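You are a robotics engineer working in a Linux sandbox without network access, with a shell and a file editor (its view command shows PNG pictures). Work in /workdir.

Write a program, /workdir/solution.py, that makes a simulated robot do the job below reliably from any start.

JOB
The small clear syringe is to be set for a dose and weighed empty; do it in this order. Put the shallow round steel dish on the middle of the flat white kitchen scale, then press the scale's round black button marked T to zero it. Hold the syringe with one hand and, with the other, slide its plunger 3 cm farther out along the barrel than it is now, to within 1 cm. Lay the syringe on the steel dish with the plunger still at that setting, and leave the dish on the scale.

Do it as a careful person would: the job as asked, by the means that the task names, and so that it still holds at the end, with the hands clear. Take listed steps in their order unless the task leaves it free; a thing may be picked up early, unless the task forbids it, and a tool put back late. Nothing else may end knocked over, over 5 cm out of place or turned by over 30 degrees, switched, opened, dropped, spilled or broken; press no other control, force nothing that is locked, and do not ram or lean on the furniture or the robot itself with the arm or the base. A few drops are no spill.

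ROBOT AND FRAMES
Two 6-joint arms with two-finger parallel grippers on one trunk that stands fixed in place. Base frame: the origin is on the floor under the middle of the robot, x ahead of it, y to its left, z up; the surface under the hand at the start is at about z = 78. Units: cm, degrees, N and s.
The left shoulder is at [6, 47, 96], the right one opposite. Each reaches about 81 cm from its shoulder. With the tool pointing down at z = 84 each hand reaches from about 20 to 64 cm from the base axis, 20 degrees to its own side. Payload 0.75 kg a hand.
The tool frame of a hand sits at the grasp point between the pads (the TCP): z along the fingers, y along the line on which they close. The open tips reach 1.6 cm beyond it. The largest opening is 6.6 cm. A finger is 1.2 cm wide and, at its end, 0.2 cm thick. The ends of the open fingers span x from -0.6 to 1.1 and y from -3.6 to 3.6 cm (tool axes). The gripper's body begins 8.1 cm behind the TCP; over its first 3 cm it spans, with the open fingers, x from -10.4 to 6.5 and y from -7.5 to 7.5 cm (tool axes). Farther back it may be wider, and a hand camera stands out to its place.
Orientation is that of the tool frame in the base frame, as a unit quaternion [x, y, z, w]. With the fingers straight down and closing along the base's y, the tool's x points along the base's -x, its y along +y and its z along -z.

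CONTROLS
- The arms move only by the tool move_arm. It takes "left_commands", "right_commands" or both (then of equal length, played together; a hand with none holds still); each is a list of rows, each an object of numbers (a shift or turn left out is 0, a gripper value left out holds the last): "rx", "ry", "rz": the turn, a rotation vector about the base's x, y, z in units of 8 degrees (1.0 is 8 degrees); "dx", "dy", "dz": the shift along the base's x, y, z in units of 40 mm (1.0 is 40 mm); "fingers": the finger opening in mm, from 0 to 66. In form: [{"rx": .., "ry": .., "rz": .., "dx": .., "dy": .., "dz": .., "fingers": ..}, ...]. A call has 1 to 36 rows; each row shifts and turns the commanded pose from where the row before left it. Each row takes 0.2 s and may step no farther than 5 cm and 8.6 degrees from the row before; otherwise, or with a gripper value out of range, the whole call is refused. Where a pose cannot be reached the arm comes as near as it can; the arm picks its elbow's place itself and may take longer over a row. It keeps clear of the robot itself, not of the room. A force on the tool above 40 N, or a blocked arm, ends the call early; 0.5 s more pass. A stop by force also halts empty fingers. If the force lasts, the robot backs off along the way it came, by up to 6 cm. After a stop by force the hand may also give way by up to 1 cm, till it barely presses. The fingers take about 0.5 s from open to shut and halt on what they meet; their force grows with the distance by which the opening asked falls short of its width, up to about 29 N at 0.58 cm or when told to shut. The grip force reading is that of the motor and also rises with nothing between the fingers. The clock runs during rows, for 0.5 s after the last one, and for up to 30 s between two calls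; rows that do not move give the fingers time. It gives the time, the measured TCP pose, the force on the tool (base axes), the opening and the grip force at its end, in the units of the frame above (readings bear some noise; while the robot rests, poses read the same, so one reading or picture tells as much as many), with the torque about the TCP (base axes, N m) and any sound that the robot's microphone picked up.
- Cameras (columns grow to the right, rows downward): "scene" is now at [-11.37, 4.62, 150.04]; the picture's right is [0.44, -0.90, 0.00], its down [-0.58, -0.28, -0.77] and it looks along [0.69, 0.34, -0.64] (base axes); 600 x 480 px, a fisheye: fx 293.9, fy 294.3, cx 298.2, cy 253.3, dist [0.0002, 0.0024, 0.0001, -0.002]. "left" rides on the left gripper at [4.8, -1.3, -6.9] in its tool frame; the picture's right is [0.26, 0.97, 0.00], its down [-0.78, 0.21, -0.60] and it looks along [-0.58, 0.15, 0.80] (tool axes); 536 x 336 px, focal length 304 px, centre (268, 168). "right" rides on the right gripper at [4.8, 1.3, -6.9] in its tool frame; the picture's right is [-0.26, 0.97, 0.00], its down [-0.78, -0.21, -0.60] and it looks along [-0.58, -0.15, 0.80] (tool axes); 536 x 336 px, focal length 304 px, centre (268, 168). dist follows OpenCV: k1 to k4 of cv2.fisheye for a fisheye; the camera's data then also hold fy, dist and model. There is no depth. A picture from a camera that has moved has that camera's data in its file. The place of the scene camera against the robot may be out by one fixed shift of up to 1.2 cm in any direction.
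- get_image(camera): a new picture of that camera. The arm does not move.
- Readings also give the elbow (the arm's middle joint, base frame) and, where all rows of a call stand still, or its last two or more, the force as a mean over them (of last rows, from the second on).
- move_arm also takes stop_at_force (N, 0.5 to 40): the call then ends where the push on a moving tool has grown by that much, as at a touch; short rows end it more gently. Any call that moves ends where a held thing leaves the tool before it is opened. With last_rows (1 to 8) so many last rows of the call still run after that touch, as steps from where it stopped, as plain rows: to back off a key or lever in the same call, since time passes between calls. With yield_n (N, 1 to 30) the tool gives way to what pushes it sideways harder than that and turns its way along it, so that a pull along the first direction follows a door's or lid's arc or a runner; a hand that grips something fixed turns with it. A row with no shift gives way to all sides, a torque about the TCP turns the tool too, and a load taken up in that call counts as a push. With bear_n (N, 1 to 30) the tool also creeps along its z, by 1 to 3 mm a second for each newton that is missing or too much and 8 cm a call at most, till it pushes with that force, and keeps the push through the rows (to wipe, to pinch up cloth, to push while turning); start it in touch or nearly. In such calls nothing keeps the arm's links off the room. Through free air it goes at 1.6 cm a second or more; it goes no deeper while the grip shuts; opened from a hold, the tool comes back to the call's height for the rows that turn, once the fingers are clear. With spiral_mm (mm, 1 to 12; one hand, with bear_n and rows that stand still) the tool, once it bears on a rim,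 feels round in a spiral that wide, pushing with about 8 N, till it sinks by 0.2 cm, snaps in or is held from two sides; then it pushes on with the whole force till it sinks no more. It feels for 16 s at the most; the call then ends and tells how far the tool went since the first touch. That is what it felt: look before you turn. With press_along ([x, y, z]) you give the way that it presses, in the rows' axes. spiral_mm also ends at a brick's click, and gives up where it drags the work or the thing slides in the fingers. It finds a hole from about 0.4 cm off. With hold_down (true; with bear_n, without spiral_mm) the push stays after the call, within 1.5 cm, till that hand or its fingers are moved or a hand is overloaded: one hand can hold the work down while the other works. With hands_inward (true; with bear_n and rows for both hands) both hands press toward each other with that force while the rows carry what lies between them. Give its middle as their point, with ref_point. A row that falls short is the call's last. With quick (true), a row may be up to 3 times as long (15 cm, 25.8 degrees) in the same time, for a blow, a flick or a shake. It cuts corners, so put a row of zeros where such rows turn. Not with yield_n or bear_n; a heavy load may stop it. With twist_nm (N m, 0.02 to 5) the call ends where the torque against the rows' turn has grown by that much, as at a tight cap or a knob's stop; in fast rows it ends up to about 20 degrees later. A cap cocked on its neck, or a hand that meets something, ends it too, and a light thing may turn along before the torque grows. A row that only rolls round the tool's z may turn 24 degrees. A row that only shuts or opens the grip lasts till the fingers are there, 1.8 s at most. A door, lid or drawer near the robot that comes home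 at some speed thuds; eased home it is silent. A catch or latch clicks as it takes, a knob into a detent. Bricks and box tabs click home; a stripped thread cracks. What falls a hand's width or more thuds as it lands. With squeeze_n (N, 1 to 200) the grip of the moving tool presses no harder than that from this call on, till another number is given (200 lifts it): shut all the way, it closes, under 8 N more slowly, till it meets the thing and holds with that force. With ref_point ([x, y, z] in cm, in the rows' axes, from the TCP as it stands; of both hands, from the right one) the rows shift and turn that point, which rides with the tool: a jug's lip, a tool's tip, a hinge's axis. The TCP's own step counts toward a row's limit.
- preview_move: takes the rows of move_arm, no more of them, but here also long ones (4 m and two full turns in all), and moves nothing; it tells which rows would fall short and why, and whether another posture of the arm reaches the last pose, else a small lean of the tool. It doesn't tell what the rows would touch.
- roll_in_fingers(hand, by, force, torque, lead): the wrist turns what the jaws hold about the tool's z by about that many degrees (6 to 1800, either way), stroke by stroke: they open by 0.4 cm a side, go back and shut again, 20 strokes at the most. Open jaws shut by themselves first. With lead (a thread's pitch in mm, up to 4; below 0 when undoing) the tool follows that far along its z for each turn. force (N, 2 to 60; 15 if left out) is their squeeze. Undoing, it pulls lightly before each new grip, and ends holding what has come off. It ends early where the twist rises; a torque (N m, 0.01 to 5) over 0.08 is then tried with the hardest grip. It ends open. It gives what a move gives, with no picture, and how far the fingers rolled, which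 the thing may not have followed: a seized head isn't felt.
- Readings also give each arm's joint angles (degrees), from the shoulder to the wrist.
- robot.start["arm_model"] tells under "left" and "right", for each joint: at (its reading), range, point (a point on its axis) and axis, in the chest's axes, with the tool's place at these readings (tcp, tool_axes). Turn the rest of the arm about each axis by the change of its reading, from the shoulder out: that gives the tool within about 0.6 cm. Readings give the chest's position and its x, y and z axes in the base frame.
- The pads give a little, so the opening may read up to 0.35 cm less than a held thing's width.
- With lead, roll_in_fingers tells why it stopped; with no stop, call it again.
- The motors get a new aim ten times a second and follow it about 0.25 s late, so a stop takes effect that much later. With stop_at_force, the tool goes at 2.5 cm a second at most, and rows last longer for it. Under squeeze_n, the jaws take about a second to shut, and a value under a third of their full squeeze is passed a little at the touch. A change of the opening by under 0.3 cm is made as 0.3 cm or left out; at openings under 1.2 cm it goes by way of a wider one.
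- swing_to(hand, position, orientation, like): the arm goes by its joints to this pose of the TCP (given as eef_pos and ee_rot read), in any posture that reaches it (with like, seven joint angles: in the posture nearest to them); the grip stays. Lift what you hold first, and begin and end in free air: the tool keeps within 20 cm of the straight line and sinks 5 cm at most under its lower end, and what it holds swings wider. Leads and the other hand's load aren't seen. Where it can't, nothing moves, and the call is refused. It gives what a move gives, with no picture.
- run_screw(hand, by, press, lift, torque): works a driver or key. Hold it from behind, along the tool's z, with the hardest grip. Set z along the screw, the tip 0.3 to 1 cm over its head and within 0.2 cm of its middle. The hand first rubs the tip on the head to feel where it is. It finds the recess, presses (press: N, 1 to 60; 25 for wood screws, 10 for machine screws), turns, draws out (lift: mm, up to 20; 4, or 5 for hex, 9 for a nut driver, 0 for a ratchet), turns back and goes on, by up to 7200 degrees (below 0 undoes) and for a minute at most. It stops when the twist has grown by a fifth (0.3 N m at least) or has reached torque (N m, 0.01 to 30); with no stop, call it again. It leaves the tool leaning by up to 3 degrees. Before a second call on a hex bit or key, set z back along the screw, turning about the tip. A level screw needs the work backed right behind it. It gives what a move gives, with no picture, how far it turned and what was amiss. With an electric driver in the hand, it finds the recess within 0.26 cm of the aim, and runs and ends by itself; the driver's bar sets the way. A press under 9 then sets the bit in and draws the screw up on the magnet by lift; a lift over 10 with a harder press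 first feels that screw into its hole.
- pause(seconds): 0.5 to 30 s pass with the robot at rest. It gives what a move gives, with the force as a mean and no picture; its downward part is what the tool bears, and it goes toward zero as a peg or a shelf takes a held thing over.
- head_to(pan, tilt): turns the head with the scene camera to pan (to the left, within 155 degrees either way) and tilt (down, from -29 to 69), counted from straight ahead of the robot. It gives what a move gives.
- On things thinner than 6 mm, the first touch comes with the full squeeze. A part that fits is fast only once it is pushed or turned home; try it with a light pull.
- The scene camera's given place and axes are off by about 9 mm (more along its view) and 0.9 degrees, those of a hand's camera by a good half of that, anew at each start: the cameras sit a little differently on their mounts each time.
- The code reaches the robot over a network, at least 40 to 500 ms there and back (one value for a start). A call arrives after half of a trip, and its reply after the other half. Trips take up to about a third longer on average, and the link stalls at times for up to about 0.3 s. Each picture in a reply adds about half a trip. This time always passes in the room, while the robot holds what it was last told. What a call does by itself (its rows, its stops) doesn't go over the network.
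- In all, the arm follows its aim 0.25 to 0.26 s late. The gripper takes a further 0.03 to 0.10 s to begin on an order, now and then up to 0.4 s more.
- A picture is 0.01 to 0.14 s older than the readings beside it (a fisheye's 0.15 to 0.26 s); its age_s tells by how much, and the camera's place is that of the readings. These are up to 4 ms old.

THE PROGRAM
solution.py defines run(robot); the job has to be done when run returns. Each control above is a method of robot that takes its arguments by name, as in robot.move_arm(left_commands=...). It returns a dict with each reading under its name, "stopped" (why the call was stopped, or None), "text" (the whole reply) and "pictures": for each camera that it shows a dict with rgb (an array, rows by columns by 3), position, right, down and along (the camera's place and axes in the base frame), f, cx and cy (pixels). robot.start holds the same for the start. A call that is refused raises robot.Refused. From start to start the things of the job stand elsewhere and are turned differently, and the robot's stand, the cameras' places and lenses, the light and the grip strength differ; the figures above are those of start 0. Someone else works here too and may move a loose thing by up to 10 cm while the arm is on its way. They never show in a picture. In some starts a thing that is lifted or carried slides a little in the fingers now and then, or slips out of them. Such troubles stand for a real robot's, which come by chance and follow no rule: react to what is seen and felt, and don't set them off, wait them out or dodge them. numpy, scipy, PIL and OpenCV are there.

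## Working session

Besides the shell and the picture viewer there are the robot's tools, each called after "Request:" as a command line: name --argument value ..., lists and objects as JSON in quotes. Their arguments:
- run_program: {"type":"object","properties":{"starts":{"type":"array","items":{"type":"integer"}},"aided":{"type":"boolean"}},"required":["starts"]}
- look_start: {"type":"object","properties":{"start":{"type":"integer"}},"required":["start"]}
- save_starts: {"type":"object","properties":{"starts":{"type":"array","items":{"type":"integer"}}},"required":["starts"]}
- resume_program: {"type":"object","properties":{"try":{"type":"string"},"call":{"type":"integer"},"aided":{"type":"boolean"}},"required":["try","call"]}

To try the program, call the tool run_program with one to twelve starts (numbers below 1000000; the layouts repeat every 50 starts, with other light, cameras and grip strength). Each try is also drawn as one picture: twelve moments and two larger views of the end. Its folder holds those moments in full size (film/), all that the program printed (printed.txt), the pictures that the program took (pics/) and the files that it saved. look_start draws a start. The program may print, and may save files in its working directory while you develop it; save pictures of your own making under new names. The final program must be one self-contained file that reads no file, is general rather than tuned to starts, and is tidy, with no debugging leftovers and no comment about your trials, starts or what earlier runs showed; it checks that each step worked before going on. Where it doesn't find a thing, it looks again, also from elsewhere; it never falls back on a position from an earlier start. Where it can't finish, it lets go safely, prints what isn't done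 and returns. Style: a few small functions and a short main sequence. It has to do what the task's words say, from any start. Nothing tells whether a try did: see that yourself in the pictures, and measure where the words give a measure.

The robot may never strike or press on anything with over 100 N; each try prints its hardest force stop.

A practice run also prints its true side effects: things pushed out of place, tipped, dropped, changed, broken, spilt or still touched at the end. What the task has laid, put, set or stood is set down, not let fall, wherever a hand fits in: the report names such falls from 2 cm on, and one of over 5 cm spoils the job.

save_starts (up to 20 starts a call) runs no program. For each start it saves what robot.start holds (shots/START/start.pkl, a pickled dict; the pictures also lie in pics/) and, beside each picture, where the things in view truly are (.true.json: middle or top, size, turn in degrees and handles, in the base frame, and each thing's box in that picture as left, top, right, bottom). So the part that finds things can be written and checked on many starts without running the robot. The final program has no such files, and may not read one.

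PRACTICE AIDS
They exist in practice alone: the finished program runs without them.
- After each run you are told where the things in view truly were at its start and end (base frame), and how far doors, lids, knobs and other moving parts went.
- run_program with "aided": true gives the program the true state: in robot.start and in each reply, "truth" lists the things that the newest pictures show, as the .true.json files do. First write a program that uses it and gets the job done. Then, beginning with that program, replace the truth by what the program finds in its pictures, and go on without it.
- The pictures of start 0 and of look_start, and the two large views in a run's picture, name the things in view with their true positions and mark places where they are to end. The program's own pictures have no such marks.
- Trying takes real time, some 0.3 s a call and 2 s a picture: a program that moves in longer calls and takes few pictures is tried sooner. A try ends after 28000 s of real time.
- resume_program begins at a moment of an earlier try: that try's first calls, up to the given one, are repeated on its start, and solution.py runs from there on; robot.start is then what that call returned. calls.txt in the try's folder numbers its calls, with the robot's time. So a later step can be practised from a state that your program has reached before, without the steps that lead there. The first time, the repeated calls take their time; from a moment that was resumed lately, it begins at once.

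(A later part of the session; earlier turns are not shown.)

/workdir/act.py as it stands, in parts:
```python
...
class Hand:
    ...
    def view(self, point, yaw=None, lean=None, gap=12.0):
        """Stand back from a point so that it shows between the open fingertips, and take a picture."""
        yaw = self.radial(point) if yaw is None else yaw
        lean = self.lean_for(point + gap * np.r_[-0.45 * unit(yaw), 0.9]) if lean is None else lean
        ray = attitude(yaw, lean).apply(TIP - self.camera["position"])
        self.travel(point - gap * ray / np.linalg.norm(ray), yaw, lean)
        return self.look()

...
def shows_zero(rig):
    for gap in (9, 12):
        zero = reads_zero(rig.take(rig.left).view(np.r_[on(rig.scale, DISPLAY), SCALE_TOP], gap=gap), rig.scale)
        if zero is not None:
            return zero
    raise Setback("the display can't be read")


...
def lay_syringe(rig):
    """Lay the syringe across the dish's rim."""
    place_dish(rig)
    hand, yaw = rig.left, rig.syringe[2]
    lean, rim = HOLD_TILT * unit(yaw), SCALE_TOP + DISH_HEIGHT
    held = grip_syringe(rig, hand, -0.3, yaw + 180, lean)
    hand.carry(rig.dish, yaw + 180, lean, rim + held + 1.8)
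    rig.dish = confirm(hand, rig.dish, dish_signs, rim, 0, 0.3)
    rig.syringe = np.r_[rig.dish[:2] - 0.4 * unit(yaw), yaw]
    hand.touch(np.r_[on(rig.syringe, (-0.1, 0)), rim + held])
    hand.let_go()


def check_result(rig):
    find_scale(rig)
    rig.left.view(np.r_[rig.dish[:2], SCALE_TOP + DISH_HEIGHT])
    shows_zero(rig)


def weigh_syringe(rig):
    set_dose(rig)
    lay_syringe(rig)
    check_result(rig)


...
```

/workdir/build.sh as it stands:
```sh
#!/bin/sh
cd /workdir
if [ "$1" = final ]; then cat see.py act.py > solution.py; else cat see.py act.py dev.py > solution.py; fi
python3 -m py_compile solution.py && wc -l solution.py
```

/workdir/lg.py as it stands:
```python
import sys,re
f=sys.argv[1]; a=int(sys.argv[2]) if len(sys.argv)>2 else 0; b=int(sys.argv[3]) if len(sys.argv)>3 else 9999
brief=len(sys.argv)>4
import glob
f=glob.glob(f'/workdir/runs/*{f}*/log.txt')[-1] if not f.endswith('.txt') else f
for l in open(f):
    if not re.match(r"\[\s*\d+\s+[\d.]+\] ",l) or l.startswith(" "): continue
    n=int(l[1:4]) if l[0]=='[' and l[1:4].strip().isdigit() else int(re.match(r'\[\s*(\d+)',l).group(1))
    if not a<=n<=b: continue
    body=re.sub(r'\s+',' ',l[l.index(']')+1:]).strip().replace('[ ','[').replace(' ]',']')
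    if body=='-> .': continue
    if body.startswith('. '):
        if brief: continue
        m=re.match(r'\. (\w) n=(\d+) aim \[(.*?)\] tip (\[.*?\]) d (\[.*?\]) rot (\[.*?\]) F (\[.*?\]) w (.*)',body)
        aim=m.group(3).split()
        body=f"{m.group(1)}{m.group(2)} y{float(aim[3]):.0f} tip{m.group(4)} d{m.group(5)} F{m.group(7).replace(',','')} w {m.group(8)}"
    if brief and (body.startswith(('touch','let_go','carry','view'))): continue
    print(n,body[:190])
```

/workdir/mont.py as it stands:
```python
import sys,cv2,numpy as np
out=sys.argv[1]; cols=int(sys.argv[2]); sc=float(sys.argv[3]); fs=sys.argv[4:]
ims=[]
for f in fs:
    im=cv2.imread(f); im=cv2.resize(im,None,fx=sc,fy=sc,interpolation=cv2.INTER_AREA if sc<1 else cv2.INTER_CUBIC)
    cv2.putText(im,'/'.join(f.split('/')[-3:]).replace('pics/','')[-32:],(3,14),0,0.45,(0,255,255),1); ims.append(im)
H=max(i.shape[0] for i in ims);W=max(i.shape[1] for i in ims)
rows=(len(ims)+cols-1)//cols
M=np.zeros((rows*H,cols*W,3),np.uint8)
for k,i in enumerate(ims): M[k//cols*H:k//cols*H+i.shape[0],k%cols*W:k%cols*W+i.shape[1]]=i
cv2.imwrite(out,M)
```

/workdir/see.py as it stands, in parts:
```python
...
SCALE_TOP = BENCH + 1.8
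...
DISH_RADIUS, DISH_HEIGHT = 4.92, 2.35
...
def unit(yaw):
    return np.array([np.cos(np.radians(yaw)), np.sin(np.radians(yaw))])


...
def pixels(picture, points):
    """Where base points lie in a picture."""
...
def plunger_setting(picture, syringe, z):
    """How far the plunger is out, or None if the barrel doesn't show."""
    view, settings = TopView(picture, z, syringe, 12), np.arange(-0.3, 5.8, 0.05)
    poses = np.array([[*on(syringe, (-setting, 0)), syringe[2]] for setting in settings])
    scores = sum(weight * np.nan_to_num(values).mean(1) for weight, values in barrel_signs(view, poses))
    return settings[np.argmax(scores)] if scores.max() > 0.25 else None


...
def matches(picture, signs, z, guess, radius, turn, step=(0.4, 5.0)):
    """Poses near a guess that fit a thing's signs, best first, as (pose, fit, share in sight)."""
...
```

```bash
cd /workdir && python3 mont.py v/a.png 2 1 $(ls runs/007_start0/pics/*.png | tail -4) $(ls runs/007_start1/pics/*.png | tail -4); python3 lg.py 007_start0 205 237; python3 lg.py 007_start1 0 999 b | grep -v truth | cut -c1-150
```

```text
205 l2 y94 tip[27.17 -9.95 79.03] d[-0.16 0.19 0.69] F[1.1 -4.5 4.6] w 3.75 0.0
206 l2 y94 tip[27.19 -9.94 78.88] d[-0.12 0.08 0.8] F[1.8 -6.6 6.1] w 3.75 0.0
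207 l2 y94 tip[27.18 -9.82 78.6] d[-0.11 0.08 0.77] F[2.4 -7.3 5.3] w 3.75 0.0
208 l2 y94 tip[27.16 -9.7 78.33] d[-0.12 0.13 0.75] F[2.2 -6.5 5.4] w 3.75 0.1
209 l2 y94 tip[27.18 -9.69 78.2] d[-0.09 0.13 0.87] F[1.1 -5.4 7.7] w 3.78 0.2
210 l2 y94 tip[27.19 -9.69 78.2] d[-0.08 0.13 1.12] F[0.7 -3.4 9.6] w 3.78 0.3
211 l3 y94 tip[27.18 -9.67 78.19] d[-0.09 0.15 0.09] F[1.6 -5.5 -0.3] w 3.75 0.0
211 -> 78.20
212 l3 y94 tip[26.92 -9.63 78.2] d[-0.35 0.19 0.1] F[1.4 -7.9 2.9] w 1.57 17.9
212 -> 0.23
212 -> 0.23
212 carry left [40.27 10.74 0.] 93.82 [1.46 -21.95] 84.18
213 l6 y94 tip[26.81 -8.93 81.72] d[-0.46 0.89 -2.37] F[-1.9 1.3 -8.5] w 1.57 17.7
214 l3 y94 tip[26.86 -9.03 84.18] d[-0.41 0.79 -2.37] F[-1.6 2.7 -9.3] w 1.57 17.5
215 l17 y94 tip[40.04 10.92 85.69] d[-0.23 0.18 -0.86] F[13.6 -11.9 -5.0] w 1.57 17.5
215 confirm left [40.27 10.74 0.] dish_signs 82.15 0 0.30
216 matches dish_signs z=82.15 [([40.05, 10.77, 0.0], 0.71, 0.42)] 0.1s
216 -> [40.05 10.77 0.]
216 truth screw dish [40.1, 10.7, 81.0] 62.0
216 truth syringe [39.9, 12.2, 86.2] -84.0
216 truth syringe plunger [40.6, 5.8, 86.3] None
216 truth kitchen scale tare button [34.5, 20.6, 79.9] None
216 touch left [40.02 11.27 82.38]
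217 l2 y94 tip[39.87 11.24 85.08] d[-0.38 0.14 -0.26] F[10.9 -9.4 -0.2] w 1.57 18.0
218 l2 y94 tip[40.3 11.16 85.06] d[-0.1 0.03 0.91] F[3.8 -3.8 4.7] w 1.57 18.0
219 l2 y94 tip[40.09 11.36 83.99] d[-0.03 0.12 1.04] F[3.8 -2.7 6.8] w 1.57 17.9
220 l1 y94 tip[40.06 11.39 83.51] d[0. 0.23 0.97] F[2.7 -0.2 5.0] w 1.57 17.7
221 l2 y94 tip[40.07 11.33 83.31] d[0.03 0.22 1.02] F[4.0 -2.0 6.0] w 1.57 17.3
222 l2 y94 tip[40.03 11.29 83.12] d[0.01 0.2 1.08] F[3.8 -3.1 6.1] w 1.57 17.5
223 l2 y94 tip[39.97 11.3 82.88] d[-0.05 0.22 1.09] F[3.7 -3.0 5.7] w 1.57 17.6
224 l2 y94 tip[39.95 11.29 82.51] d[-0.09 0.22 0.98] F[-1.4 1.0 6.7] w 1.57 17.8
225 l2 y94 tip[39.99 11.24 82.47] d[-0.05 0.17 1.18] F[0.6 -0.1 9.5] w 1.57 16.8
226 l3 y94 tip[39.8 11.42 82.41] d[-0.24 0.35 0.04] F[-2.9 1.9 -2.0] w 1.57 16.7
226 -> 82.47
226 let_go left
227 l3 y94 tip[39.78 11.42 82.42] d[-0.25 0.35 0.05] F[2.3 -2.3 1.0] w 3.75 0.0
228 l6 y94 tip[39.56 11.56 89.1] d[-0.48 0.49 -1.27] F[-1.5 1.4 -9.2] w 3.75 0.1
229 l3 y94 tip[39.6 11.56 89.37] d[-0.43 0.49 -1.] F[0.1 0.3 -6.5] w 6.56 0.1
229 check_result .
229 find_scale .
229 view left [40.23 11.78 79.8] gap=24
230 l24 y-46 tip[30.14 17.71 100.24] d[-0.08 0.12 -0.59] F[0.3 1.6 -9.0] w 6.56 0.1
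231 matches scale_signs z=79.80 [([40.31, 11.86, 90.25], 0.94, 0.89), ([40.3, 11.87, 90.33], 0.94, 0.89), ([40.29, 11.94, -90.22], 0.62, 0.89)] 0.2s
231 truth kitchen scale [40.0, 12.0, 78.9] 180.0
231 view left [40.05 10.77 82.15]
232 l4 y-47 tip[34.55 14.06 93.29] d[-0.55 0.3 0.63] F[-12.0 11.9 -3.9] w 6.56 0.1
233 shows_zero .
233 view left [40.27 20.46 79.8] gap=9
234 l4 y-38 tip[35.9 22.16 87.91] d[-0.35 0.07 -0.09] F[12.6 -12.1 -1.9] w 6.56 0.0
235 l1 y-38 tip[36.02 22.25 87.78] d[-0.22 0.16 0.1] F[11.1 -10.5 0.4] w 6.56 0.1
236 -> False
237 l7 y0 tip[29.12 34.8 99.65] d[0.12 -0.2 0.65] F[12.0 -6.6 3.1] w 6.56 0.1
0 prepare .
2 calibrate right [32 -16]
8 camera_shift . (., ., .) 6.60
8 -> ([-0.02 -0.13 -0.29], 0.66310793)
8 hand_skew [-0.13 -0.71 -1.54] 342
8 shift [-0.02 -0.13 -0.29] skew [-0.13 -0.71 -1.54]
10 calibrate left [32 8]
16 camera_shift . (., ., .) 6.60
16 -> ([-0.31 0.06 -0.13], 0.6136218)
16 hand_skew [-0.62 -2.15 0.51] 374
16 shift [-0.31 0.06 -0.13] skew [-0.62 -2.15 0.51]
16 tare .
16 place_dish .
16 find_scale .
20 matches scale_signs z=79.80 [([51.12, 11.89, 90.82], 0.77, 1.0), ([36.24, -5.58, 96.16], 0.57, 1.0), ([51.13, 11.45, -89.37], 0.55, 1.0)] 0.4s
22 matches scale_signs z=79.80 [([50.0, 12.0, 89.66], 0.95, 0.87), ([50.0, 12.01, 89.64], 0.95, 0.87), ([50.05, 12.06, -90.52], 0.61, 0.87)] 0.2s
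22 find_dish .
26 matches dish_signs z=80.35 [([34.96, 0.66, 0.0], 0.74, 1.0), ([33.63, 0.62, 0.0], 0.73, 1.0), ([34.48, 1.41, 0.0], 0.67, 1.0)] 0.1s
28 matches dish_signs z=80.35 [([34.9, 2.19, 0.0], 0.83, 1.0), ([33.85, 3.73, 0.0], 0.59, 0.93), ([33.33, 2.13, 0.0], 0.54, 1.0)] 0.1s
28 -> left
28 move_dish . left [50. 10.5]
30 confirm left [34.9 2.19 0.] dish_signs 80.35 0 0.40
31 matches dish_signs z=80.35 [([34.97, 2.55, 0.0], 0.83, 0.56)] 0.0s
31 -> [34.97 2.55 0.]
31 grip left [32.68 6.06] 78.00 3.20 (0.12, 0.80)
42 -> 78.75
43 -> 0.80
60 -> 80.39
63 find_scale .
66 matches scale_signs z=79.80 [([50.06, 12.1, 90.64], 0.94, 0.89), ([50.06, 12.09, 90.62], 0.94, 0.89), ([50.02, 12.21, -89.7], 0.62, 0.89)] 0.1s
66 find_dish .
68 matches dish_signs z=82.15 [([49.36, 10.22, 0.0], 0.92, 1.0), ([47.86, 11.13, 0.0], 0.56, 1.0), ([53.36, 17.45, 0.0], 0.53, 0.74)] 0.1s
68 -> left
71 confirm left [44.46 20.64 0.] button_signs 80.10 0 0.50
72 matches button_signs z=80.10 [([44.54, 20.8, 0.0], 0.97, 0.84)] 0.0s
72 -> [44.54 20.8 0.]
83 -> 79.97
85 shows_zero .
89 -> True
89 set_dose .
89 stage_syringe .
89 find_syringe .
93 matches bar_signs z=78.85 [([50.63, -12.81, -72.91], 0.65, 1.0), ([50.63, -12.8, -73.13], 0.65, 1.0), ([50.63, -12.81, -72.97], 0.65, 1.0)] 0.4s
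95 matches syringe_signs z=78.85 [([47.96, -7.38, -77.83], 0.88, 0.98), ([47.96, -7.38, -77.88], 0.88, 0.98), ([50.03, -15.85, 104.19], 0.62, 1.0)] 0.
97 matches syringe_signs z=78.85 [([48.03, -7.27, -78.41], 0.87, 1.0), ([48.12, -7.43, -78.79], 0.84, 1.0), ([50.05, -15.79, 104.23], 0.68, 1.0)] 0.4s
97 -> right
97 bare_spot . . cost .
101 matches scale_signs z=79.80 [([51.14, 11.88, 90.85], 0.76, 1.0), ([52.88, 10.76, 73.24], 0.48, 1.0), ([51.03, 15.44, 92.84], 0.46, 1.0)] 0.0s
101 -> [44. -11.]
101 move_syringe . right [44. -11. -78.41] [2.23 2.01]
101 grip_syringe . right 1.50 101.59 [2.23 2.01]
103 confirm right [48.03 -7.27 -78.41] syringe_signs 78.85 12 0.50
104 matches syringe_signs z=78.85 [([47.74, -7.21, -77.54], 0.97, 0.58)] 0.1s
104 -> [47.74 -7.21 -77.54]
104 grip right [48.08 -8.66] 78.00 3.80 (0.80, 2.10)
114 -> 78.25
115 -> 0.05
115 -> 0.05
130 -> 78.00
133 find_syringe .
136 matches syringe_signs z=78.85 [([44.21, -11.07, -80.46], 0.86, 1.0), ([44.21, -11.08, -80.51], 0.86, 1.0), ([44.22, -11.07, -80.58], 0.86, 1.0)] 0
136 -> right
136 bare_spot . . cost .
140 matches scale_signs z=79.80 [([51.14, 11.9, 90.94], 0.76, 1.0), ([52.88, 10.77, 73.12], 0.48, 1.0), ([51.01, 15.44, 92.86], 0.46, 1.0)] 0.0s
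140 -> [35. -3.]
140 move_syringe . right [35. -3. -90.] [0. 0.]
140 grip_syringe . right 1.50 99.54 [0. 0.]
142 confirm right [44.21 -11.07 -80.46] syringe_signs 78.85 12 0.50
143 matches syringe_signs z=78.85 [([44.02, -11.09, -78.99], 0.97, 0.58)] 0.0s
143 -> [44.02 -11.09 -78.99]
143 grip right [44.3 -12.56] 78.00 3.80 (0.80, 2.10)
156 -> 78.01
157 -> 0.11
157 -> 0.11
171 -> 78.21
174 find_syringe .
177 matches syringe_signs z=78.85 [([35.01, -3.3, -90.58], 0.94, 1.0), ([35.09, -11.87, 91.08], 0.75, 1.0), ([35.03, -11.82, 90.73], 0.73, 1.0)] 0.4s
177 -> right
177 measure .
179 matches syringe_signs z=78.85 [([34.88, -3.27, -90.35], 0.96, 1.0), ([34.87, -3.26, -90.26], 0.96, 1.0), ([34.93, -3.23, -89.62], 0.96, 1.0)] 0.2s
179 plunger_setting . [34.88 -3.27 -90.35] 78.85
179 -> 0.85
179 -> 0.85
179 slide_plunger . 3.00
180 grip_syringe . left -0.30 89.65 [-0.14 -22.]
182 confirm left [34.88 -3.27 -90.35] syringe_signs 78.85 12 0.50
183 matches syringe_signs z=78.85 [([34.72, -2.66, -90.56], 0.97, 0.58), ([34.79, -2.76, -82.94], 0.9, 0.53)] 0.1s
183 -> [34.72 -2.66 -90.56]
183 grip left [34.72 -2.58] 78.00 3.80 (0.80, 2.10)
193 -> 78.45
194 -> 0.26
194 -> 0.26
194 grip_syringe . right 8.65 -90.35 [0.19 30.]
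196 confirm right [34.72 -2.66 -90.56] syringe_signs 78.85 12 0.50
197 matches syringe_signs z=78.85 [([34.15, -3.02, -89.29], 0.98, 0.52), ([34.14, -3.03, -89.27], 0.98, 0.52), ([34.27, -3.02, -91.31], 0.98, 0.52)] 0
197 -> [34.15 -3.02 -89.29]
197 grip right [34.26 -11.35] 78.00 3.80 (0.80, 2.10)
209 -> 78.40
210 -> 0.31
210 -> 0.31
222 measure .
226 matches syringe_signs z=78.85 [([34.39, -6.26, -89.55], 0.96, 1.0), ([34.39, -6.46, -88.91], 0.96, 1.0), ([34.1, -3.17, -86.41], 0.61, 1.0)] 0.1s
226 plunger_setting . [34.39 -6.26 -89.55] 78.85
226 -> 3.90
226 -> 3.90
226 lay_syringe .
226 place_dish .
226 find_scale .
229 matches scale_signs z=79.80 [([49.88, 12.03, 89.73], 0.94, 0.89), ([49.91, 12.02, 89.87], 0.94, 0.89), ([49.81, 12.21, -89.53], 0.61, 0.89)] 0.2s
229 find_dish .
231 matches dish_signs z=82.15 [([49.29, 10.3, 0.0], 0.91, 1.0), ([47.7, 11.18, 0.0], 0.56, 1.0), ([52.73, 17.37, 0.0], 0.51, 0.76)] 0.1s
231 -> left
231 grip_syringe . left -0.30 90.45 [0.17 -22.]
233 confirm left [34.39 -6.26 -89.55] syringe_signs 78.85 12 0.50
234 matches syringe_signs z=78.85 [([34.64, -5.53, -90.64], 0.97, 0.58), ([34.24, -7.03, -81.25], 0.77, 0.48)] 0.1s
234 -> [34.64 -5.53 -90.64]
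234 grip left [34.65 -5.45] 78.00 3.80 (0.80, 2.10)
245 -> 78.24
246 -> 0.26
246 -> 0.26
249 confirm left [49.29 10.3 0.] dish_signs 82.15 0 0.30
250 matches dish_signs z=82.15 [([49.35, 10.04, 0.0], 0.77, 0.35)] 0.1s
250 -> [49.35 10.04 0.]
261 -> 82.27
264 check_result .
264 find_scale .
266 matches scale_signs z=79.80 [([49.96, 12.09, 90.3], 0.94, 0.87), ([49.96, 12.09, 90.34], 0.94, 0.87), ([49.88, 12.27, -89.15], 0.6, 0.88)] 0.2s
268 shows_zero .
271 -> False
```

View /workdir/v/a.png

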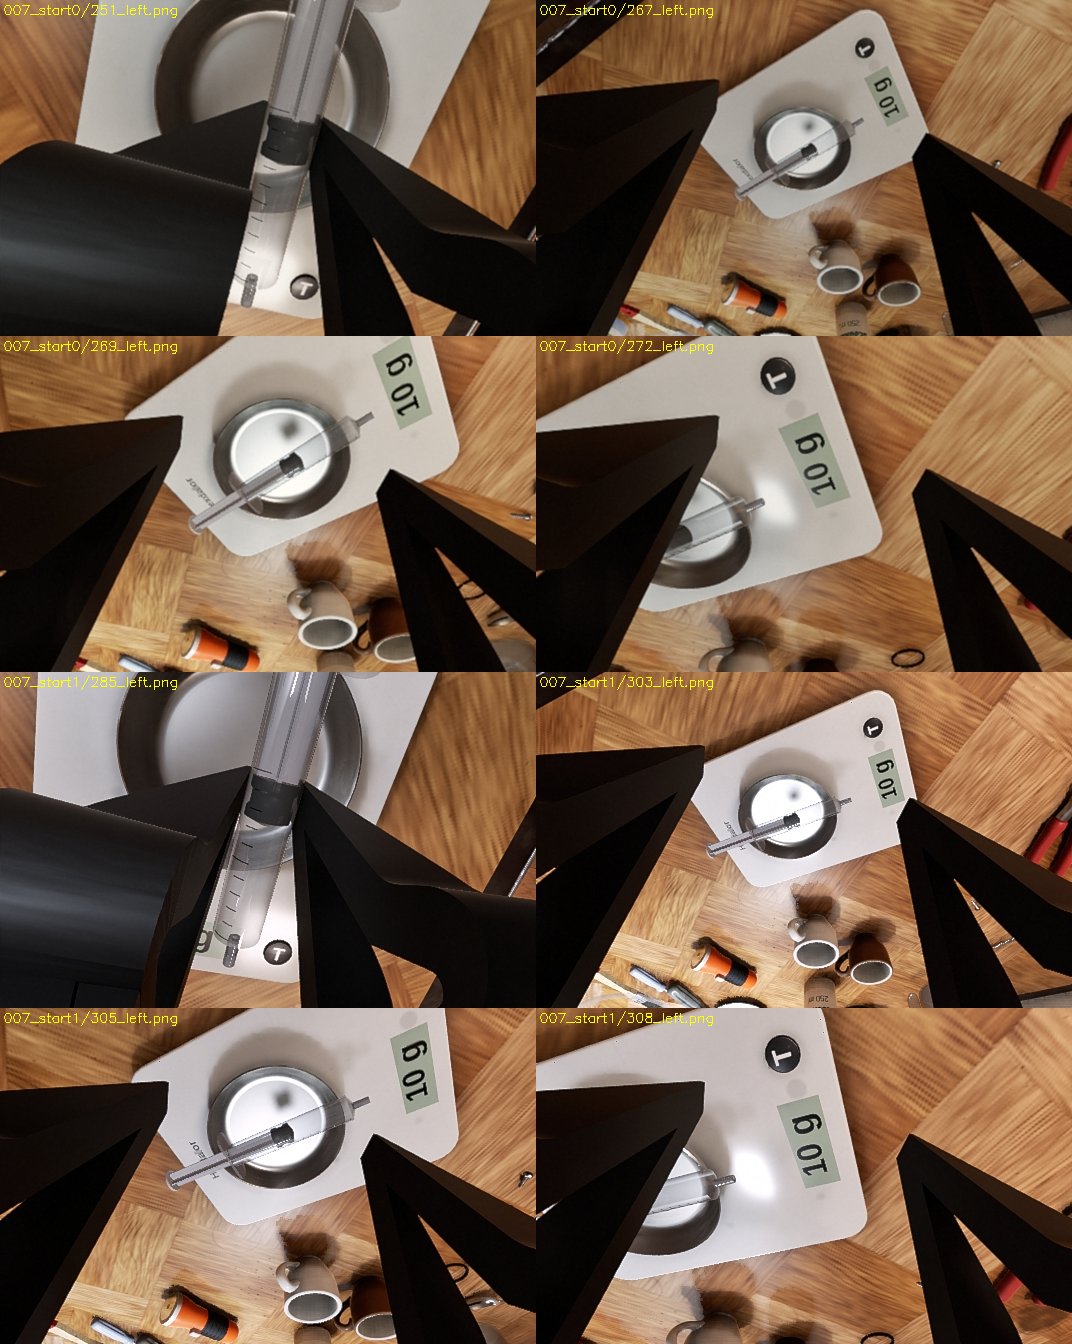

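```bash
cd /workdir && cat > off.py <<'EOF'
# offline helpers
import pickle,glob,numpy as np,cv2,sys
exec(open('/workdir/see.py').read())
np.set_printoptions(precision=2,suppress=True,linewidth=200)
def load(run): return pickle.load(open(glob.glob(f'/workdir/runs/*{run}*/pics.pkl')[-1],'rb'))
def rect(pic,z,pose,xr,yr,cell=0.04):
    xs=np.arange(*xr,cell); ys=np.arange(*yr,cell)[::-1]
    X,Y=np.meshgrid(xs,ys); P=pose[:2]+X[...,None]*unit(pose[2])+Y[...,None]*unit(pose[2]+90)
    uv=pixels(pic,np.dstack([P,0*X+z])).astype('float32')
    im=cv2.remap(pic['rgb'],uv,None,cv2.INTER_CUBIC)[...,::-1].copy()
    def px(p): return int((p[0]-xr[0])/cell),int((yr[1]-p[1])/cell)
    return im,px
def sheet(ims,cols,out='/workdir/v/a.png'):
    H=max(i.shape[0] for i in ims);W=max(i.shape[1] for i in ims);rows=(len(ims)+cols-1)//cols
    M=np.zeros((rows*(H+2),cols*(W+2),3),np.uint8)
    for k,i in enumerate(ims): M[k//cols*(H+2):k//cols*(H+2)+i.shape[0],k%cols*(W+2):k%cols*(W+2)+i.shape[1]]=i
    cv2.imwrite(out,M)
def txt(im,s,y=12): cv2.putText(im,s,(2,y),0,0.42,(0,255,255),1)
EOF
python3 - <<'EOF'
s=open('/workdir/act.py').read()
a=s.index('def check_result'); b=s.index('def weigh_syringe')
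s=s[:a]+'''def check_result(rig):
    z = SCALE_TOP + DISH_HEIGHT + 0.75
    picture = rig.left.view(np.r_[rig.dish[:2], z], 0, gap=14)
    found = matches(picture, syringe_signs, z, rig.syringe, 3, 24, (0.4, 4))
    plunger_setting(picture, found[0][0], z)
    matches(picture, dish_signs, z - 0.75, rig.dish, 3, 0, (0.3, 4))
    shows_zero(rig)


'''+s[b:]
s=s.replace("rig.dish[:2] - 0.4 * unit(yaw)","rig.dish[:2] - 0.25 * unit(yaw)")
open('/workdir/act.py','w').write(s)
EOF
./build.sh
```

```text
904 solution.py
```

Request:
run_program --starts '[2,3,4,5,6,7]' --aided true

```text
start 2: the program ran to its end; ended at 366 s after 267 calls; force stops 0; side effects: none; picture: runs/008_start2/film.png
truly, at the start (base frame, cm): screw dish middle [31.3, -4.0, 79.2], turned -180.0 degrees; kitchen scale pan top [45.0, 15.2, 79.8], turned 180.0 degrees; kitchen scale tare button middle [39.5, 25.6, 79.9], slid to -0.0 (shut 0.0, open 0.2); syringe middle [41.2, -15.5, 78.8], turned 110.0 degrees; syringe plunger middle [40.1, -12.3, 78.9], slid to 1.0 (shut 0.0, open 5.4); kitchen scale middle [45.0, 17.0, 78.9], turned 180.0 degrees; casing screw middle [60.7, 33.7, 78.2], turned -20.0 degrees; casing screw middle [63.6, 31.9, 78.2], turned -125.0 degrees; espresso cup middle [63.0, 10.0, 80.8], turned -160.0 degrees; casing screw middle [67.1, 34.3, 78.2], turned -80.0 degrees; pliers middle [60.2, 44.2, 78.8], turned 158.0 degrees; espresso cup middle [71.0, 15.0, 80.8], turned -90.0 degrees; casing screw middle [69.3, 32.7, 78.2], turned -160.0 degrees; worn piston seal middle [73.0, 26.0, 78.2], turned -180.0 degrees; torch switch middle [66.3, -6.4, 81.6], slid to -0.0 (shut 0.0, open 0.6); pocket torch middle [67.2, -6.1, 79.7], turned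 20.0 degrees
truly, at the end (base frame, cm): screw dish middle [44.9, 16.1, 81.0], turned -160.0 degrees; kitchen scale pan top [45.0, 15.2, 79.8], turned 180.0 degrees; kitchen scale tare button middle [39.5, 25.6, 79.9], slid to -0.0 (shut 0.0, open 0.2); syringe middle [44.9, 17.8, 82.9], turned -94.0 degrees; syringe plunger middle [44.5, 11.4, 82.6], slid to 4.02 (shut 0.0, open 5.4); cup size dial middle [56.8, -47.4, 105.6], turned to 0.0 degrees (shut 0.0, open 120.0); drip grid middle [46.0, -54.9, 81.3], turned -180.0 degrees; kitchen scale middle [45.0, 17.0, 78.9], turned 180.0 degrees; striped mug middle [58.6, -35.9, 82.5], turned -149.0 degrees; drip tray middle [55.3, -56.2, 80.5], slid to 11.5 (shut 0.0, open 23.0); pliers middle [60.2, 44.2, 78.8], turned 158.0 degrees; casing screw middle [63.6, 31.9, 78.2], turned -125.0 degrees; grounds box middle [59.0, -57.4, 83.3], turned -180.0 degrees; flat brush middle [65.9, -27.6, 78.4], turned -170.0 degrees
truly, parts that move: kitchen scale tare button slides from 0 (shut) to 2 (open) mm: -0 at the start, -0 to 2 on the way, -0 at the end; syringe plunger slides from 0 (shut) to 54 (open) mm: 10 at the start, 10 to 40.2 on the way, 40.2 at the end; torch switch slides from 0 (shut) to 6 (open) mm: -0 at the start, -0 to -0 on the way, -0 at the end; coffee spout slides from 0 (shut) to 12 (open) mm: 0 at the start, 0 to 0 on the way, 0 at the end; drip tray slides from 0 (shut) to 230 (open) mm: 115 at the start, 115 to 115 on the way, 115 at the end; aroma dial turns from 0 (shut) to 120 (open) degrees: 0 at the start, 0 to 0 on the way, 0 at the end; cup size dial turns from 0 (shut) to 120 (open) degrees: 0 at the start, 0 to 0 on the way, 0 at the end
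Setback: the left hand didn't close on the thing
Done.
calls 267 pics 35 time 366.1

start 3: the program ran to its end; ended at 288 s after 229 calls; force stops 0; side effects: none; picture: runs/008_start3/film.png
truly, at the start (base frame, cm): screw dish middle [30.4, -11.8, 79.2], turned -21.0 degrees; kitchen scale pan top [40.0, 10.2, 79.8], turned 180.0 degrees; kitchen scale tare button middle [34.5, 20.6, 79.9], slid to -0.0 (shut 0.0, open 0.2); syringe middle [43.7, -15.1, 78.8], turned 6.0 degrees; syringe plunger middle [47.1, -14.8, 78.9], slid to 1.0 (shut 0.0, open 5.4); kitchen scale middle [40.0, 12.0, 78.9], turned 180.0 degrees; espresso cup middle [58.0, 5.0, 80.8], turned -160.0 degrees; casing screw middle [55.7, 28.7, 78.2], turned -20.0 degrees; casing screw middle [58.6, 26.9, 78.2], turned -125.0 degrees; espresso cup middle [66.0, 10.0, 80.8], turned -90.0 degrees; casing screw middle [62.1, 29.2, 78.2], turned -80.0 degrees; torch switch middle [61.3, -11.5, 81.6], slid to -0.0 (shut 0.0, open 0.6); casing screw middle [64.3, 27.7, 78.2], turned -160.0 degrees; pliers middle [55.2, 39.2, 78.8], turned 158.0 degrees; pocket torch middle [62.2, -11.1, 79.7], turned 20.0 degrees; worn piston seal middle [68.0, 21.0, 78.2], turned 180.0 degrees
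truly, at the end (base frame, cm): screw dish middle [39.2, 10.1, 81.0], turned -8.0 degrees; kitchen scale pan top [40.0, 10.2, 79.8], turned 180.0 degrees; kitchen scale tare button middle [34.5, 20.6, 79.9], slid to -0.0 (shut 0.0, open 0.2); syringe middle [39.0, 11.8, 82.9], turned -91.0 degrees; syringe plunger middle [38.9, 5.3, 82.6], slid to 4.04 (shut 0.0, open 5.4); striped mug middle [53.6, -40.9, 82.5], turned -149.0 degrees; coffee spout middle [49.2, -60.6, 92.6], slid to 0.0 (shut 0.0, open 1.2); kitchen scale middle [40.0, 12.0, 78.9], turned 180.0 degrees; drip grid middle [41.0, -59.9, 81.3], turned 180.0 degrees; casing screw middle [55.7, 28.7, 78.2], turned -20.0 degrees; pliers middle [55.2, 39.2, 78.8], turned 158.0 degrees; hex key middle [50.5, 56.5, 78.2], turned -65.0 degrees; drip tray middle [50.2, -61.2, 80.5], slid to 11.5 (shut 0.0, open 23.0); flat brush middle [60.8, -32.7, 78.4], turned -170.0 degrees; blue screwdriver middle [63.7, -25.6, 78.7], turned -172.0 degrees; grounds box middle [54.0, -62.4, 83.3], turned 180.0 degrees
truly, parts that move: kitchen scale tare button slides from 0 (shut) to 2 (open) mm: -0 at the start, -0 to 2 on the way, -0 at the end; syringe plunger slides from 0 (shut) to 54 (open) mm: 10 at the start, 9.9 to 40.4 on the way, 40.4 at the end; torch switch slides from 0 (shut) to 6 (open) mm: -0 at the start, -0 to -0 on the way, -0 at the end; drip tray slides from 0 (shut) to 230 (open) mm: 115 at the start, 115 to 115 on the way, 115 at the end; coffee spout slides from 0 (shut) to 12 (open) mm: 0 at the start, 0 to 0 on the way, 0 at the end
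Done.
calls 229 pics 31 time 287.6

start 4: the program ran to its end; ended at 424 s after 275 calls; force stops 0; side effects: none; picture: runs/008_start4/film.png
truly, at the start (base frame, cm): screw dish middle [37.4, -11.1, 79.2], turned -52.0 degrees; kitchen scale pan top [45.0, 10.2, 79.8], turned 180.0 degrees; kitchen scale tare button middle [39.5, 20.6, 79.9], slid to -0.0 (shut 0.0, open 0.2); syringe middle [51.8, -13.3, 78.8], turned -6.0 degrees; syringe plunger middle [55.2, -13.7, 78.9], slid to 1.0 (shut 0.0, open 5.4); kitchen scale middle [45.0, 12.0, 78.9], turned 180.0 degrees; espresso cup middle [63.0, 5.0, 80.8], turned -160.0 degrees; casing screw middle [60.7, 28.7, 78.2], turned -20.0 degrees; torch switch middle [66.3, -11.5, 81.6], slid to -0.0 (shut 0.0, open 0.6); casing screw middle [63.6, 26.9, 78.2], turned -125.0 degrees; pocket torch middle [67.2, -11.1, 79.7], turned 20.0 degrees; blue screwdriver middle [68.7, -25.6, 78.7], turned -172.0 degrees; espresso cup middle [71.0, 10.0, 80.8], turned -90.0 degrees; striped mug middle [58.6, -40.9, 82.5], turned -149.0 degrees; casing screw middle [67.1, 29.2, 78.2], turned -80.0 degrees; pliers middle [60.2, 39.2, 78.8], turned 158.0 degrees
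truly, at the end (base frame, cm): screw dish middle [44.1, 9.5, 81.0], turned -32.0 degrees; kitchen scale pan top [45.0, 10.2, 79.8], turned 180.0 degrees; kitchen scale tare button middle [39.5, 20.6, 79.9], slid to -0.0 (shut 0.0, open 0.2); syringe middle [44.2, 11.2, 82.9], turned -94.0 degrees; syringe plunger middle [43.8, 4.8, 82.6], slid to 3.96 (shut 0.0, open 5.4); cup size dial middle [56.8, -52.5, 105.6], turned to 0.0 degrees (shut 0.0, open 120.0); kitchen scale middle [45.0, 12.0, 78.9], turned 180.0 degrees; drip grid middle [46.0, -59.9, 81.3], turned 180.0 degrees; striped mug middle [58.6, -40.9, 82.5], turned -149.0 degrees; pliers middle [60.2, 39.2, 78.8], turned 158.0 degrees; drip tray middle [55.2, -61.3, 80.5], slid to 11.5 (shut 0.0, open 23.0); flat screwdriver middle [63.0, 49.5, 79.5], turned -163.0 degrees; flat brush middle [65.8, -32.7, 78.4], turned -170.0 degrees; blue screwdriver middle [68.7, -25.6, 78.7], turned -172.0 degrees; grounds box middle [59.0, -62.4, 83.3], turned 180.0 degrees
truly, parts that move: kitchen scale tare button slides from 0 (shut) to 2 (open) mm: -0 at the start, -0 to 2 on the way, -0 at the end; syringe plunger slides from 0 (shut) to 54 (open) mm: 10 at the start, 9.9 to 39.6 on the way, 39.6 at the end; torch switch slides from 0 (shut) to 6 (open) mm: -0 at the start, -0 to -0 on the way, -0 at the end; cup size dial turns from 0 (shut) to 120 (open) degrees: 0 at the start, 0 to 0 on the way, 0 at the end; drip tray slides from 0 (shut) to 230 (open) mm: 115 at the start, 115 to 115 on the way, 115 at the end; aroma dial turns from 0 (shut) to 120 (open) degrees: 0 at the start, 0 to 0 on the way, 0 at the end; coffee spout slides from 0 (shut) to 12 (open) mm: 0 at the start, 0 to 0 on the way, 0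 at the end
Done.
calls 275 pics 33 time 424.1

start 5: the program ran to its end; ended at 351 s after 275 calls; force stops 0; side effects: none; picture: runs/008_start5/film.png
truly, at the start (base frame, cm): screw dish middle [39.6, -5.4, 79.2], turned -178.0 degrees; kitchen scale pan top [45.0, 10.2, 79.8], turned 180.0 degrees; kitchen scale tare button middle [39.5, 20.6, 79.9], slid to -0.0 (shut 0.0, open 0.2); syringe middle [51.8, -17.8, 78.8], turned -139.0 degrees; syringe plunger middle [49.3, -20.0, 78.9], slid to 1.0 (shut 0.0, open 5.4); kitchen scale middle [45.0, 12.0, 78.9], turned 180.0 degrees; striped mug middle [58.6, -40.9, 82.5], turned -149.0 degrees; espresso cup middle [63.0, 5.0, 80.8], turned -160.0 degrees; blue screwdriver middle [68.7, -25.6, 78.7], turned -172.0 degrees; torch switch middle [66.3, -11.5, 81.6], slid to -0.0 (shut 0.0, open 0.6); flat brush middle [65.8, -32.7, 78.4], turned -170.0 degrees; pocket torch middle [67.2, -11.1, 79.7], turned 20.0 degrees; casing screw middle [60.7, 28.7, 78.2], turned -20.0 degrees; drip grid middle [46.0, -59.9, 81.3], turned 180.0 degrees; casing screw middle [63.6, 26.9, 78.2], turned -125.0 degrees; espresso cup middle [71.0, 10.0, 80.8], turned -90.0 degrees
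truly, at the end (base frame, cm): screw dish middle [45.5, 11.9, 81.0], turned -158.0 degrees; kitchen scale pan top [45.0, 10.2, 79.8], turned 180.0 degrees; kitchen scale tare button middle [39.5, 20.6, 79.9], slid to -0.0 (shut 0.0, open 0.2); syringe middle [45.2, 13.5, 82.9], turned -84.0 degrees; syringe plunger middle [45.9, 7.1, 82.6], slid to 4.02 (shut 0.0, open 5.4); cup size dial middle [56.8, -52.5, 105.6], turned to 0.0 degrees (shut 0.0, open 120.0); kitchen scale middle [45.0, 12.0, 78.9], turned 180.0 degrees; drip grid middle [46.0, -59.9, 81.3], turned 180.0 degrees; striped mug middle [58.6, -40.9, 82.5], turned -149.0 degrees; pliers middle [60.2, 39.2, 78.8], turned 158.0 degrees; drip tray middle [55.2, -61.3, 80.5], slid to 11.5 (shut 0.0, open 23.0); flat brush middle [65.8, -32.7, 78.4], turned -170.0 degrees; aroma dial middle [56.7, -68.5, 105.3], turned to 0.0 degrees (shut 0.0, open 120.0); blue screwdriver middle [68.7, -25.6, 78.7], turned -172.0 degrees; flat screwdriver middle [63.0, 49.5, 79.5], turned -163.0 degrees; grounds box middle [59.0, -62.4, 83.3], turned 180.0 degrees
truly, parts that move: kitchen scale tare button slides from 0 (shut) to 2 (open) mm: -0 at the start, -0 to 2 on the way, -0 at the end; syringe plunger slides from 0 (shut) to 54 (open) mm: 10 at the start, 9.8 to 40.2 on the way, 40.2 at the end; torch switch slides from 0 (shut) to 6 (open) mm: -0 at the start, -0 to -0 on the way, -0 at the end; drip tray slides from 0 (shut) to 230 (open) mm: 115 at the start, 115 to 115 on the way, 115 at the end; aroma dial turns from 0 (shut) to 120 (open) degrees: 0 at the start, 0 to 0 on the way, 0 at the end; cup size dial turns from 0 (shut) to 120 (open) degrees: 0 at the start, 0 to 0 on the way, 0 at the end
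Done.
calls 275 pics 34 time 350.6

start 6: the program ran to its end; ended at 446 s after 330 calls; force stops 0; side effects: none; picture: runs/008_start6/film.png
truly, at the start (base frame, cm): screw dish middle [27.5, -7.4, 79.2], turned 118.0 degrees; kitchen scale pan top [40.0, 15.2, 79.8], turned 180.0 degrees; kitchen scale tare button middle [34.5, 25.6, 79.9], slid to -0.0 (shut 0.0, open 0.2); syringe middle [39.9, -14.7, 78.8], turned 68.0 degrees; syringe plunger middle [41.1, -11.5, 78.9], slid to 1.0 (shut 0.0, open 5.4); kitchen scale middle [40.0, 17.0, 78.9], turned 180.0 degrees; torch switch middle [61.3, -6.5, 81.6], slid to -0.0 (shut 0.0, open 0.6); pocket torch middle [62.2, -6.1, 79.7], turned 20.0 degrees; blue screwdriver middle [63.7, -20.6, 78.7], turned -172.0 degrees; espresso cup middle [58.0, 10.0, 80.8], turned -160.0 degrees; striped mug middle [53.6, -35.9, 82.5], turned -149.0 degrees; flat brush middle [60.8, -27.7, 78.4], turned -170.0 degrees; casing screw middle [55.7, 33.7, 78.2], turned -20.0 degrees; casing screw middle [58.6, 31.9, 78.2], turned -125.0 degrees; espresso cup middle [66.0, 15.0, 80.8], turned -90.0 degrees; cup size dial middle [51.8, -47.5, 105.6], turned to 0.0 degrees (shut 0.0, open 120.0)
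truly, at the end (base frame, cm): screw dish middle [39.5, 15.0, 81.0], turned 146.0 degrees; kitchen scale pan top [40.0, 15.2, 79.8], turned 180.0 degrees; kitchen scale tare button middle [34.5, 25.6, 79.9], slid to -0.0 (shut 0.0, open 0.2); syringe middle [39.3, 16.7, 82.9], turned -101.0 degrees; syringe plunger middle [38.1, 10.6, 82.7], slid to 3.87 (shut 0.0, open 5.4); cup size dial middle [51.8, -47.5, 105.6], turned to 0.0 degrees (shut 0.0, open 120.0); drip grid middle [41.0, -54.9, 81.3], turned 180.0 degrees; kitchen scale middle [40.0, 17.0, 78.9], turned 180.0 degrees; striped mug middle [53.6, -35.9, 82.5], turned -149.0 degrees; drip tray middle [50.2, -56.2, 80.5], slid to 11.5 (shut 0.0, open 23.0); pliers middle [55.2, 44.2, 78.8], turned 158.0 degrees; grounds box middle [54.0, -57.4, 83.3], turned 180.0 degrees; hex key middle [50.5, 61.5, 78.2], turned -65.0 degrees; flat brush middle [60.8, -27.7, 78.4], turned -170.0 degrees; blue screwdriver middle [63.7, -20.6, 78.7], turned -172.0 degrees; flat screwdriver middle [58.0, 54.5, 79.5], turned -163.0 degrees
truly, parts that move: kitchen scale tare button slides from 0 (shut) to 2 (open) mm: -0 at the start, -0 to 2 on the way, -0 at the end; syringe plunger slides from 0 (shut) to 54 (open) mm: 10 at the start, 10 to 52.7 on the way, 38.7 at the end; torch switch slides from 0 (shut) to 6 (open) mm: -0 at the start, -0 to -0 on the way, -0 at the end; cup size dial turns from 0 (shut) to 120 (open) degrees: 0 at the start, 0 to 0 on the way, 0 at the end; drip tray slides from 0 (shut) to 230 (open) mm: 115 at the start, 115 to 115 on the way, 115 at the end; aroma dial turns from 0 (shut) to 120 (open) degrees: 0 at the start, 0 to 0 on the way, 0 at the end
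Done.
calls 330 pics 37 time 446.4

start 7: the program ran to its end; ended at 342 s after 259 calls; force stops 0; side effects: none; picture: runs/008_start7/film.png
truly, at the start (base frame, cm): screw dish middle [25.5, -11.3, 79.2], turned -91.0 degrees; kitchen scale pan top [40.0, 10.2, 79.8], turned 180.0 degrees; kitchen scale tare button middle [34.5, 20.6, 79.9], slid to -0.0 (shut 0.0, open 0.2); syringe middle [38.9, -12.6, 78.8], turned -115.0 degrees; syringe plunger middle [37.4, -15.7, 78.9], slid to 1.0 (shut 0.0, open 5.4); kitchen scale middle [40.0, 12.0, 78.9], turned 180.0 degrees; espresso cup middle [58.0, 5.0, 80.8], turned -160.0 degrees; striped mug middle [53.6, -40.9, 82.5], turned -149.0 degrees; torch switch middle [61.3, -11.5, 81.6], slid to -0.0 (shut 0.0, open 0.6); blue screwdriver middle [63.7, -25.6, 78.7], turned -172.0 degrees; pocket torch middle [62.2, -11.1, 79.7], turned 20.0 degrees; flat brush middle [60.8, -32.7, 78.4], turned -170.0 degrees; casing screw middle [55.7, 28.7, 78.2], turned -20.0 degrees; espresso cup middle [66.0, 10.0, 80.8], turned -90.0 degrees; casing screw middle [58.6, 26.9, 78.2], turned -125.0 degrees; coffee spout middle [49.2, -60.6, 92.6], slid to 0.0 (shut 0.0, open 1.2)
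truly, at the end (base frame, cm): screw dish middle [39.2, 10.4, 81.0], turned -85.0 degrees; kitchen scale pan top [40.0, 10.2, 79.8], turned 180.0 degrees; kitchen scale tare button middle [34.5, 20.6, 79.9], slid to -0.0 (shut 0.0, open 0.2); syringe middle [39.0, 11.9, 82.9], turned -92.0 degrees; syringe plunger middle [38.8, 5.5, 82.6], slid to 3.98 (shut 0.0, open 5.4); striped mug middle [53.6, -40.9, 82.5], turned -149.0 degrees; kitchen scale middle [40.0, 12.0, 78.9], turned 180.0 degrees; coffee spout middle [49.2, -60.6, 92.6], slid to 0.0 (shut 0.0, open 1.2); drip grid middle [41.0, -59.9, 81.3], turned 180.0 degrees; casing screw middle [55.7, 28.7, 78.2], turned -20.0 degrees; pliers middle [55.2, 39.2, 78.8], turned 158.0 degrees; drip tray middle [50.2, -61.2, 80.5], slid to 11.5 (shut 0.0, open 23.0); flat brush middle [60.8, -32.7, 78.4], turned -170.0 degrees; blue screwdriver middle [63.7, -25.6, 78.7], turned -172.0 degrees; grounds box middle [54.0, -62.4, 83.3], turned 180.0 degrees
truly, parts that move: kitchen scale tare button slides from 0 (shut) to 2 (open) mm: -0 at the start, -0 to 2 on the way, -0 at the end; syringe plunger slides from 0 (shut) to 54 (open) mm: 10 at the start, 9.9 to 39.9 on the way, 39.8 at the end; torch switch slides from 0 (shut) to 6 (open) mm: -0 at the start, -0 to -0 on the way, -0 at the end; coffee spout slides from 0 (shut) to 12 (open) mm: 0 at the start, 0 to 0 on the way, 0 at the end; drip tray slides from 0 (shut) to 230 (open) mm: 115 at the start, 115 to 115 on the way, 115 at the end; aroma dial turns from 0 (shut) to 120 (open) degrees: 0 at the start, 0 to 0 on the way, 0 at the end; rail bracket slides from 0 (shut) to 8 (open) mm: 0 at the start, 0 to 0 on the way, 0 at the end
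Setback: the left hand didn't close on the thing
Done.
calls 259 pics 34 time 341.9
```

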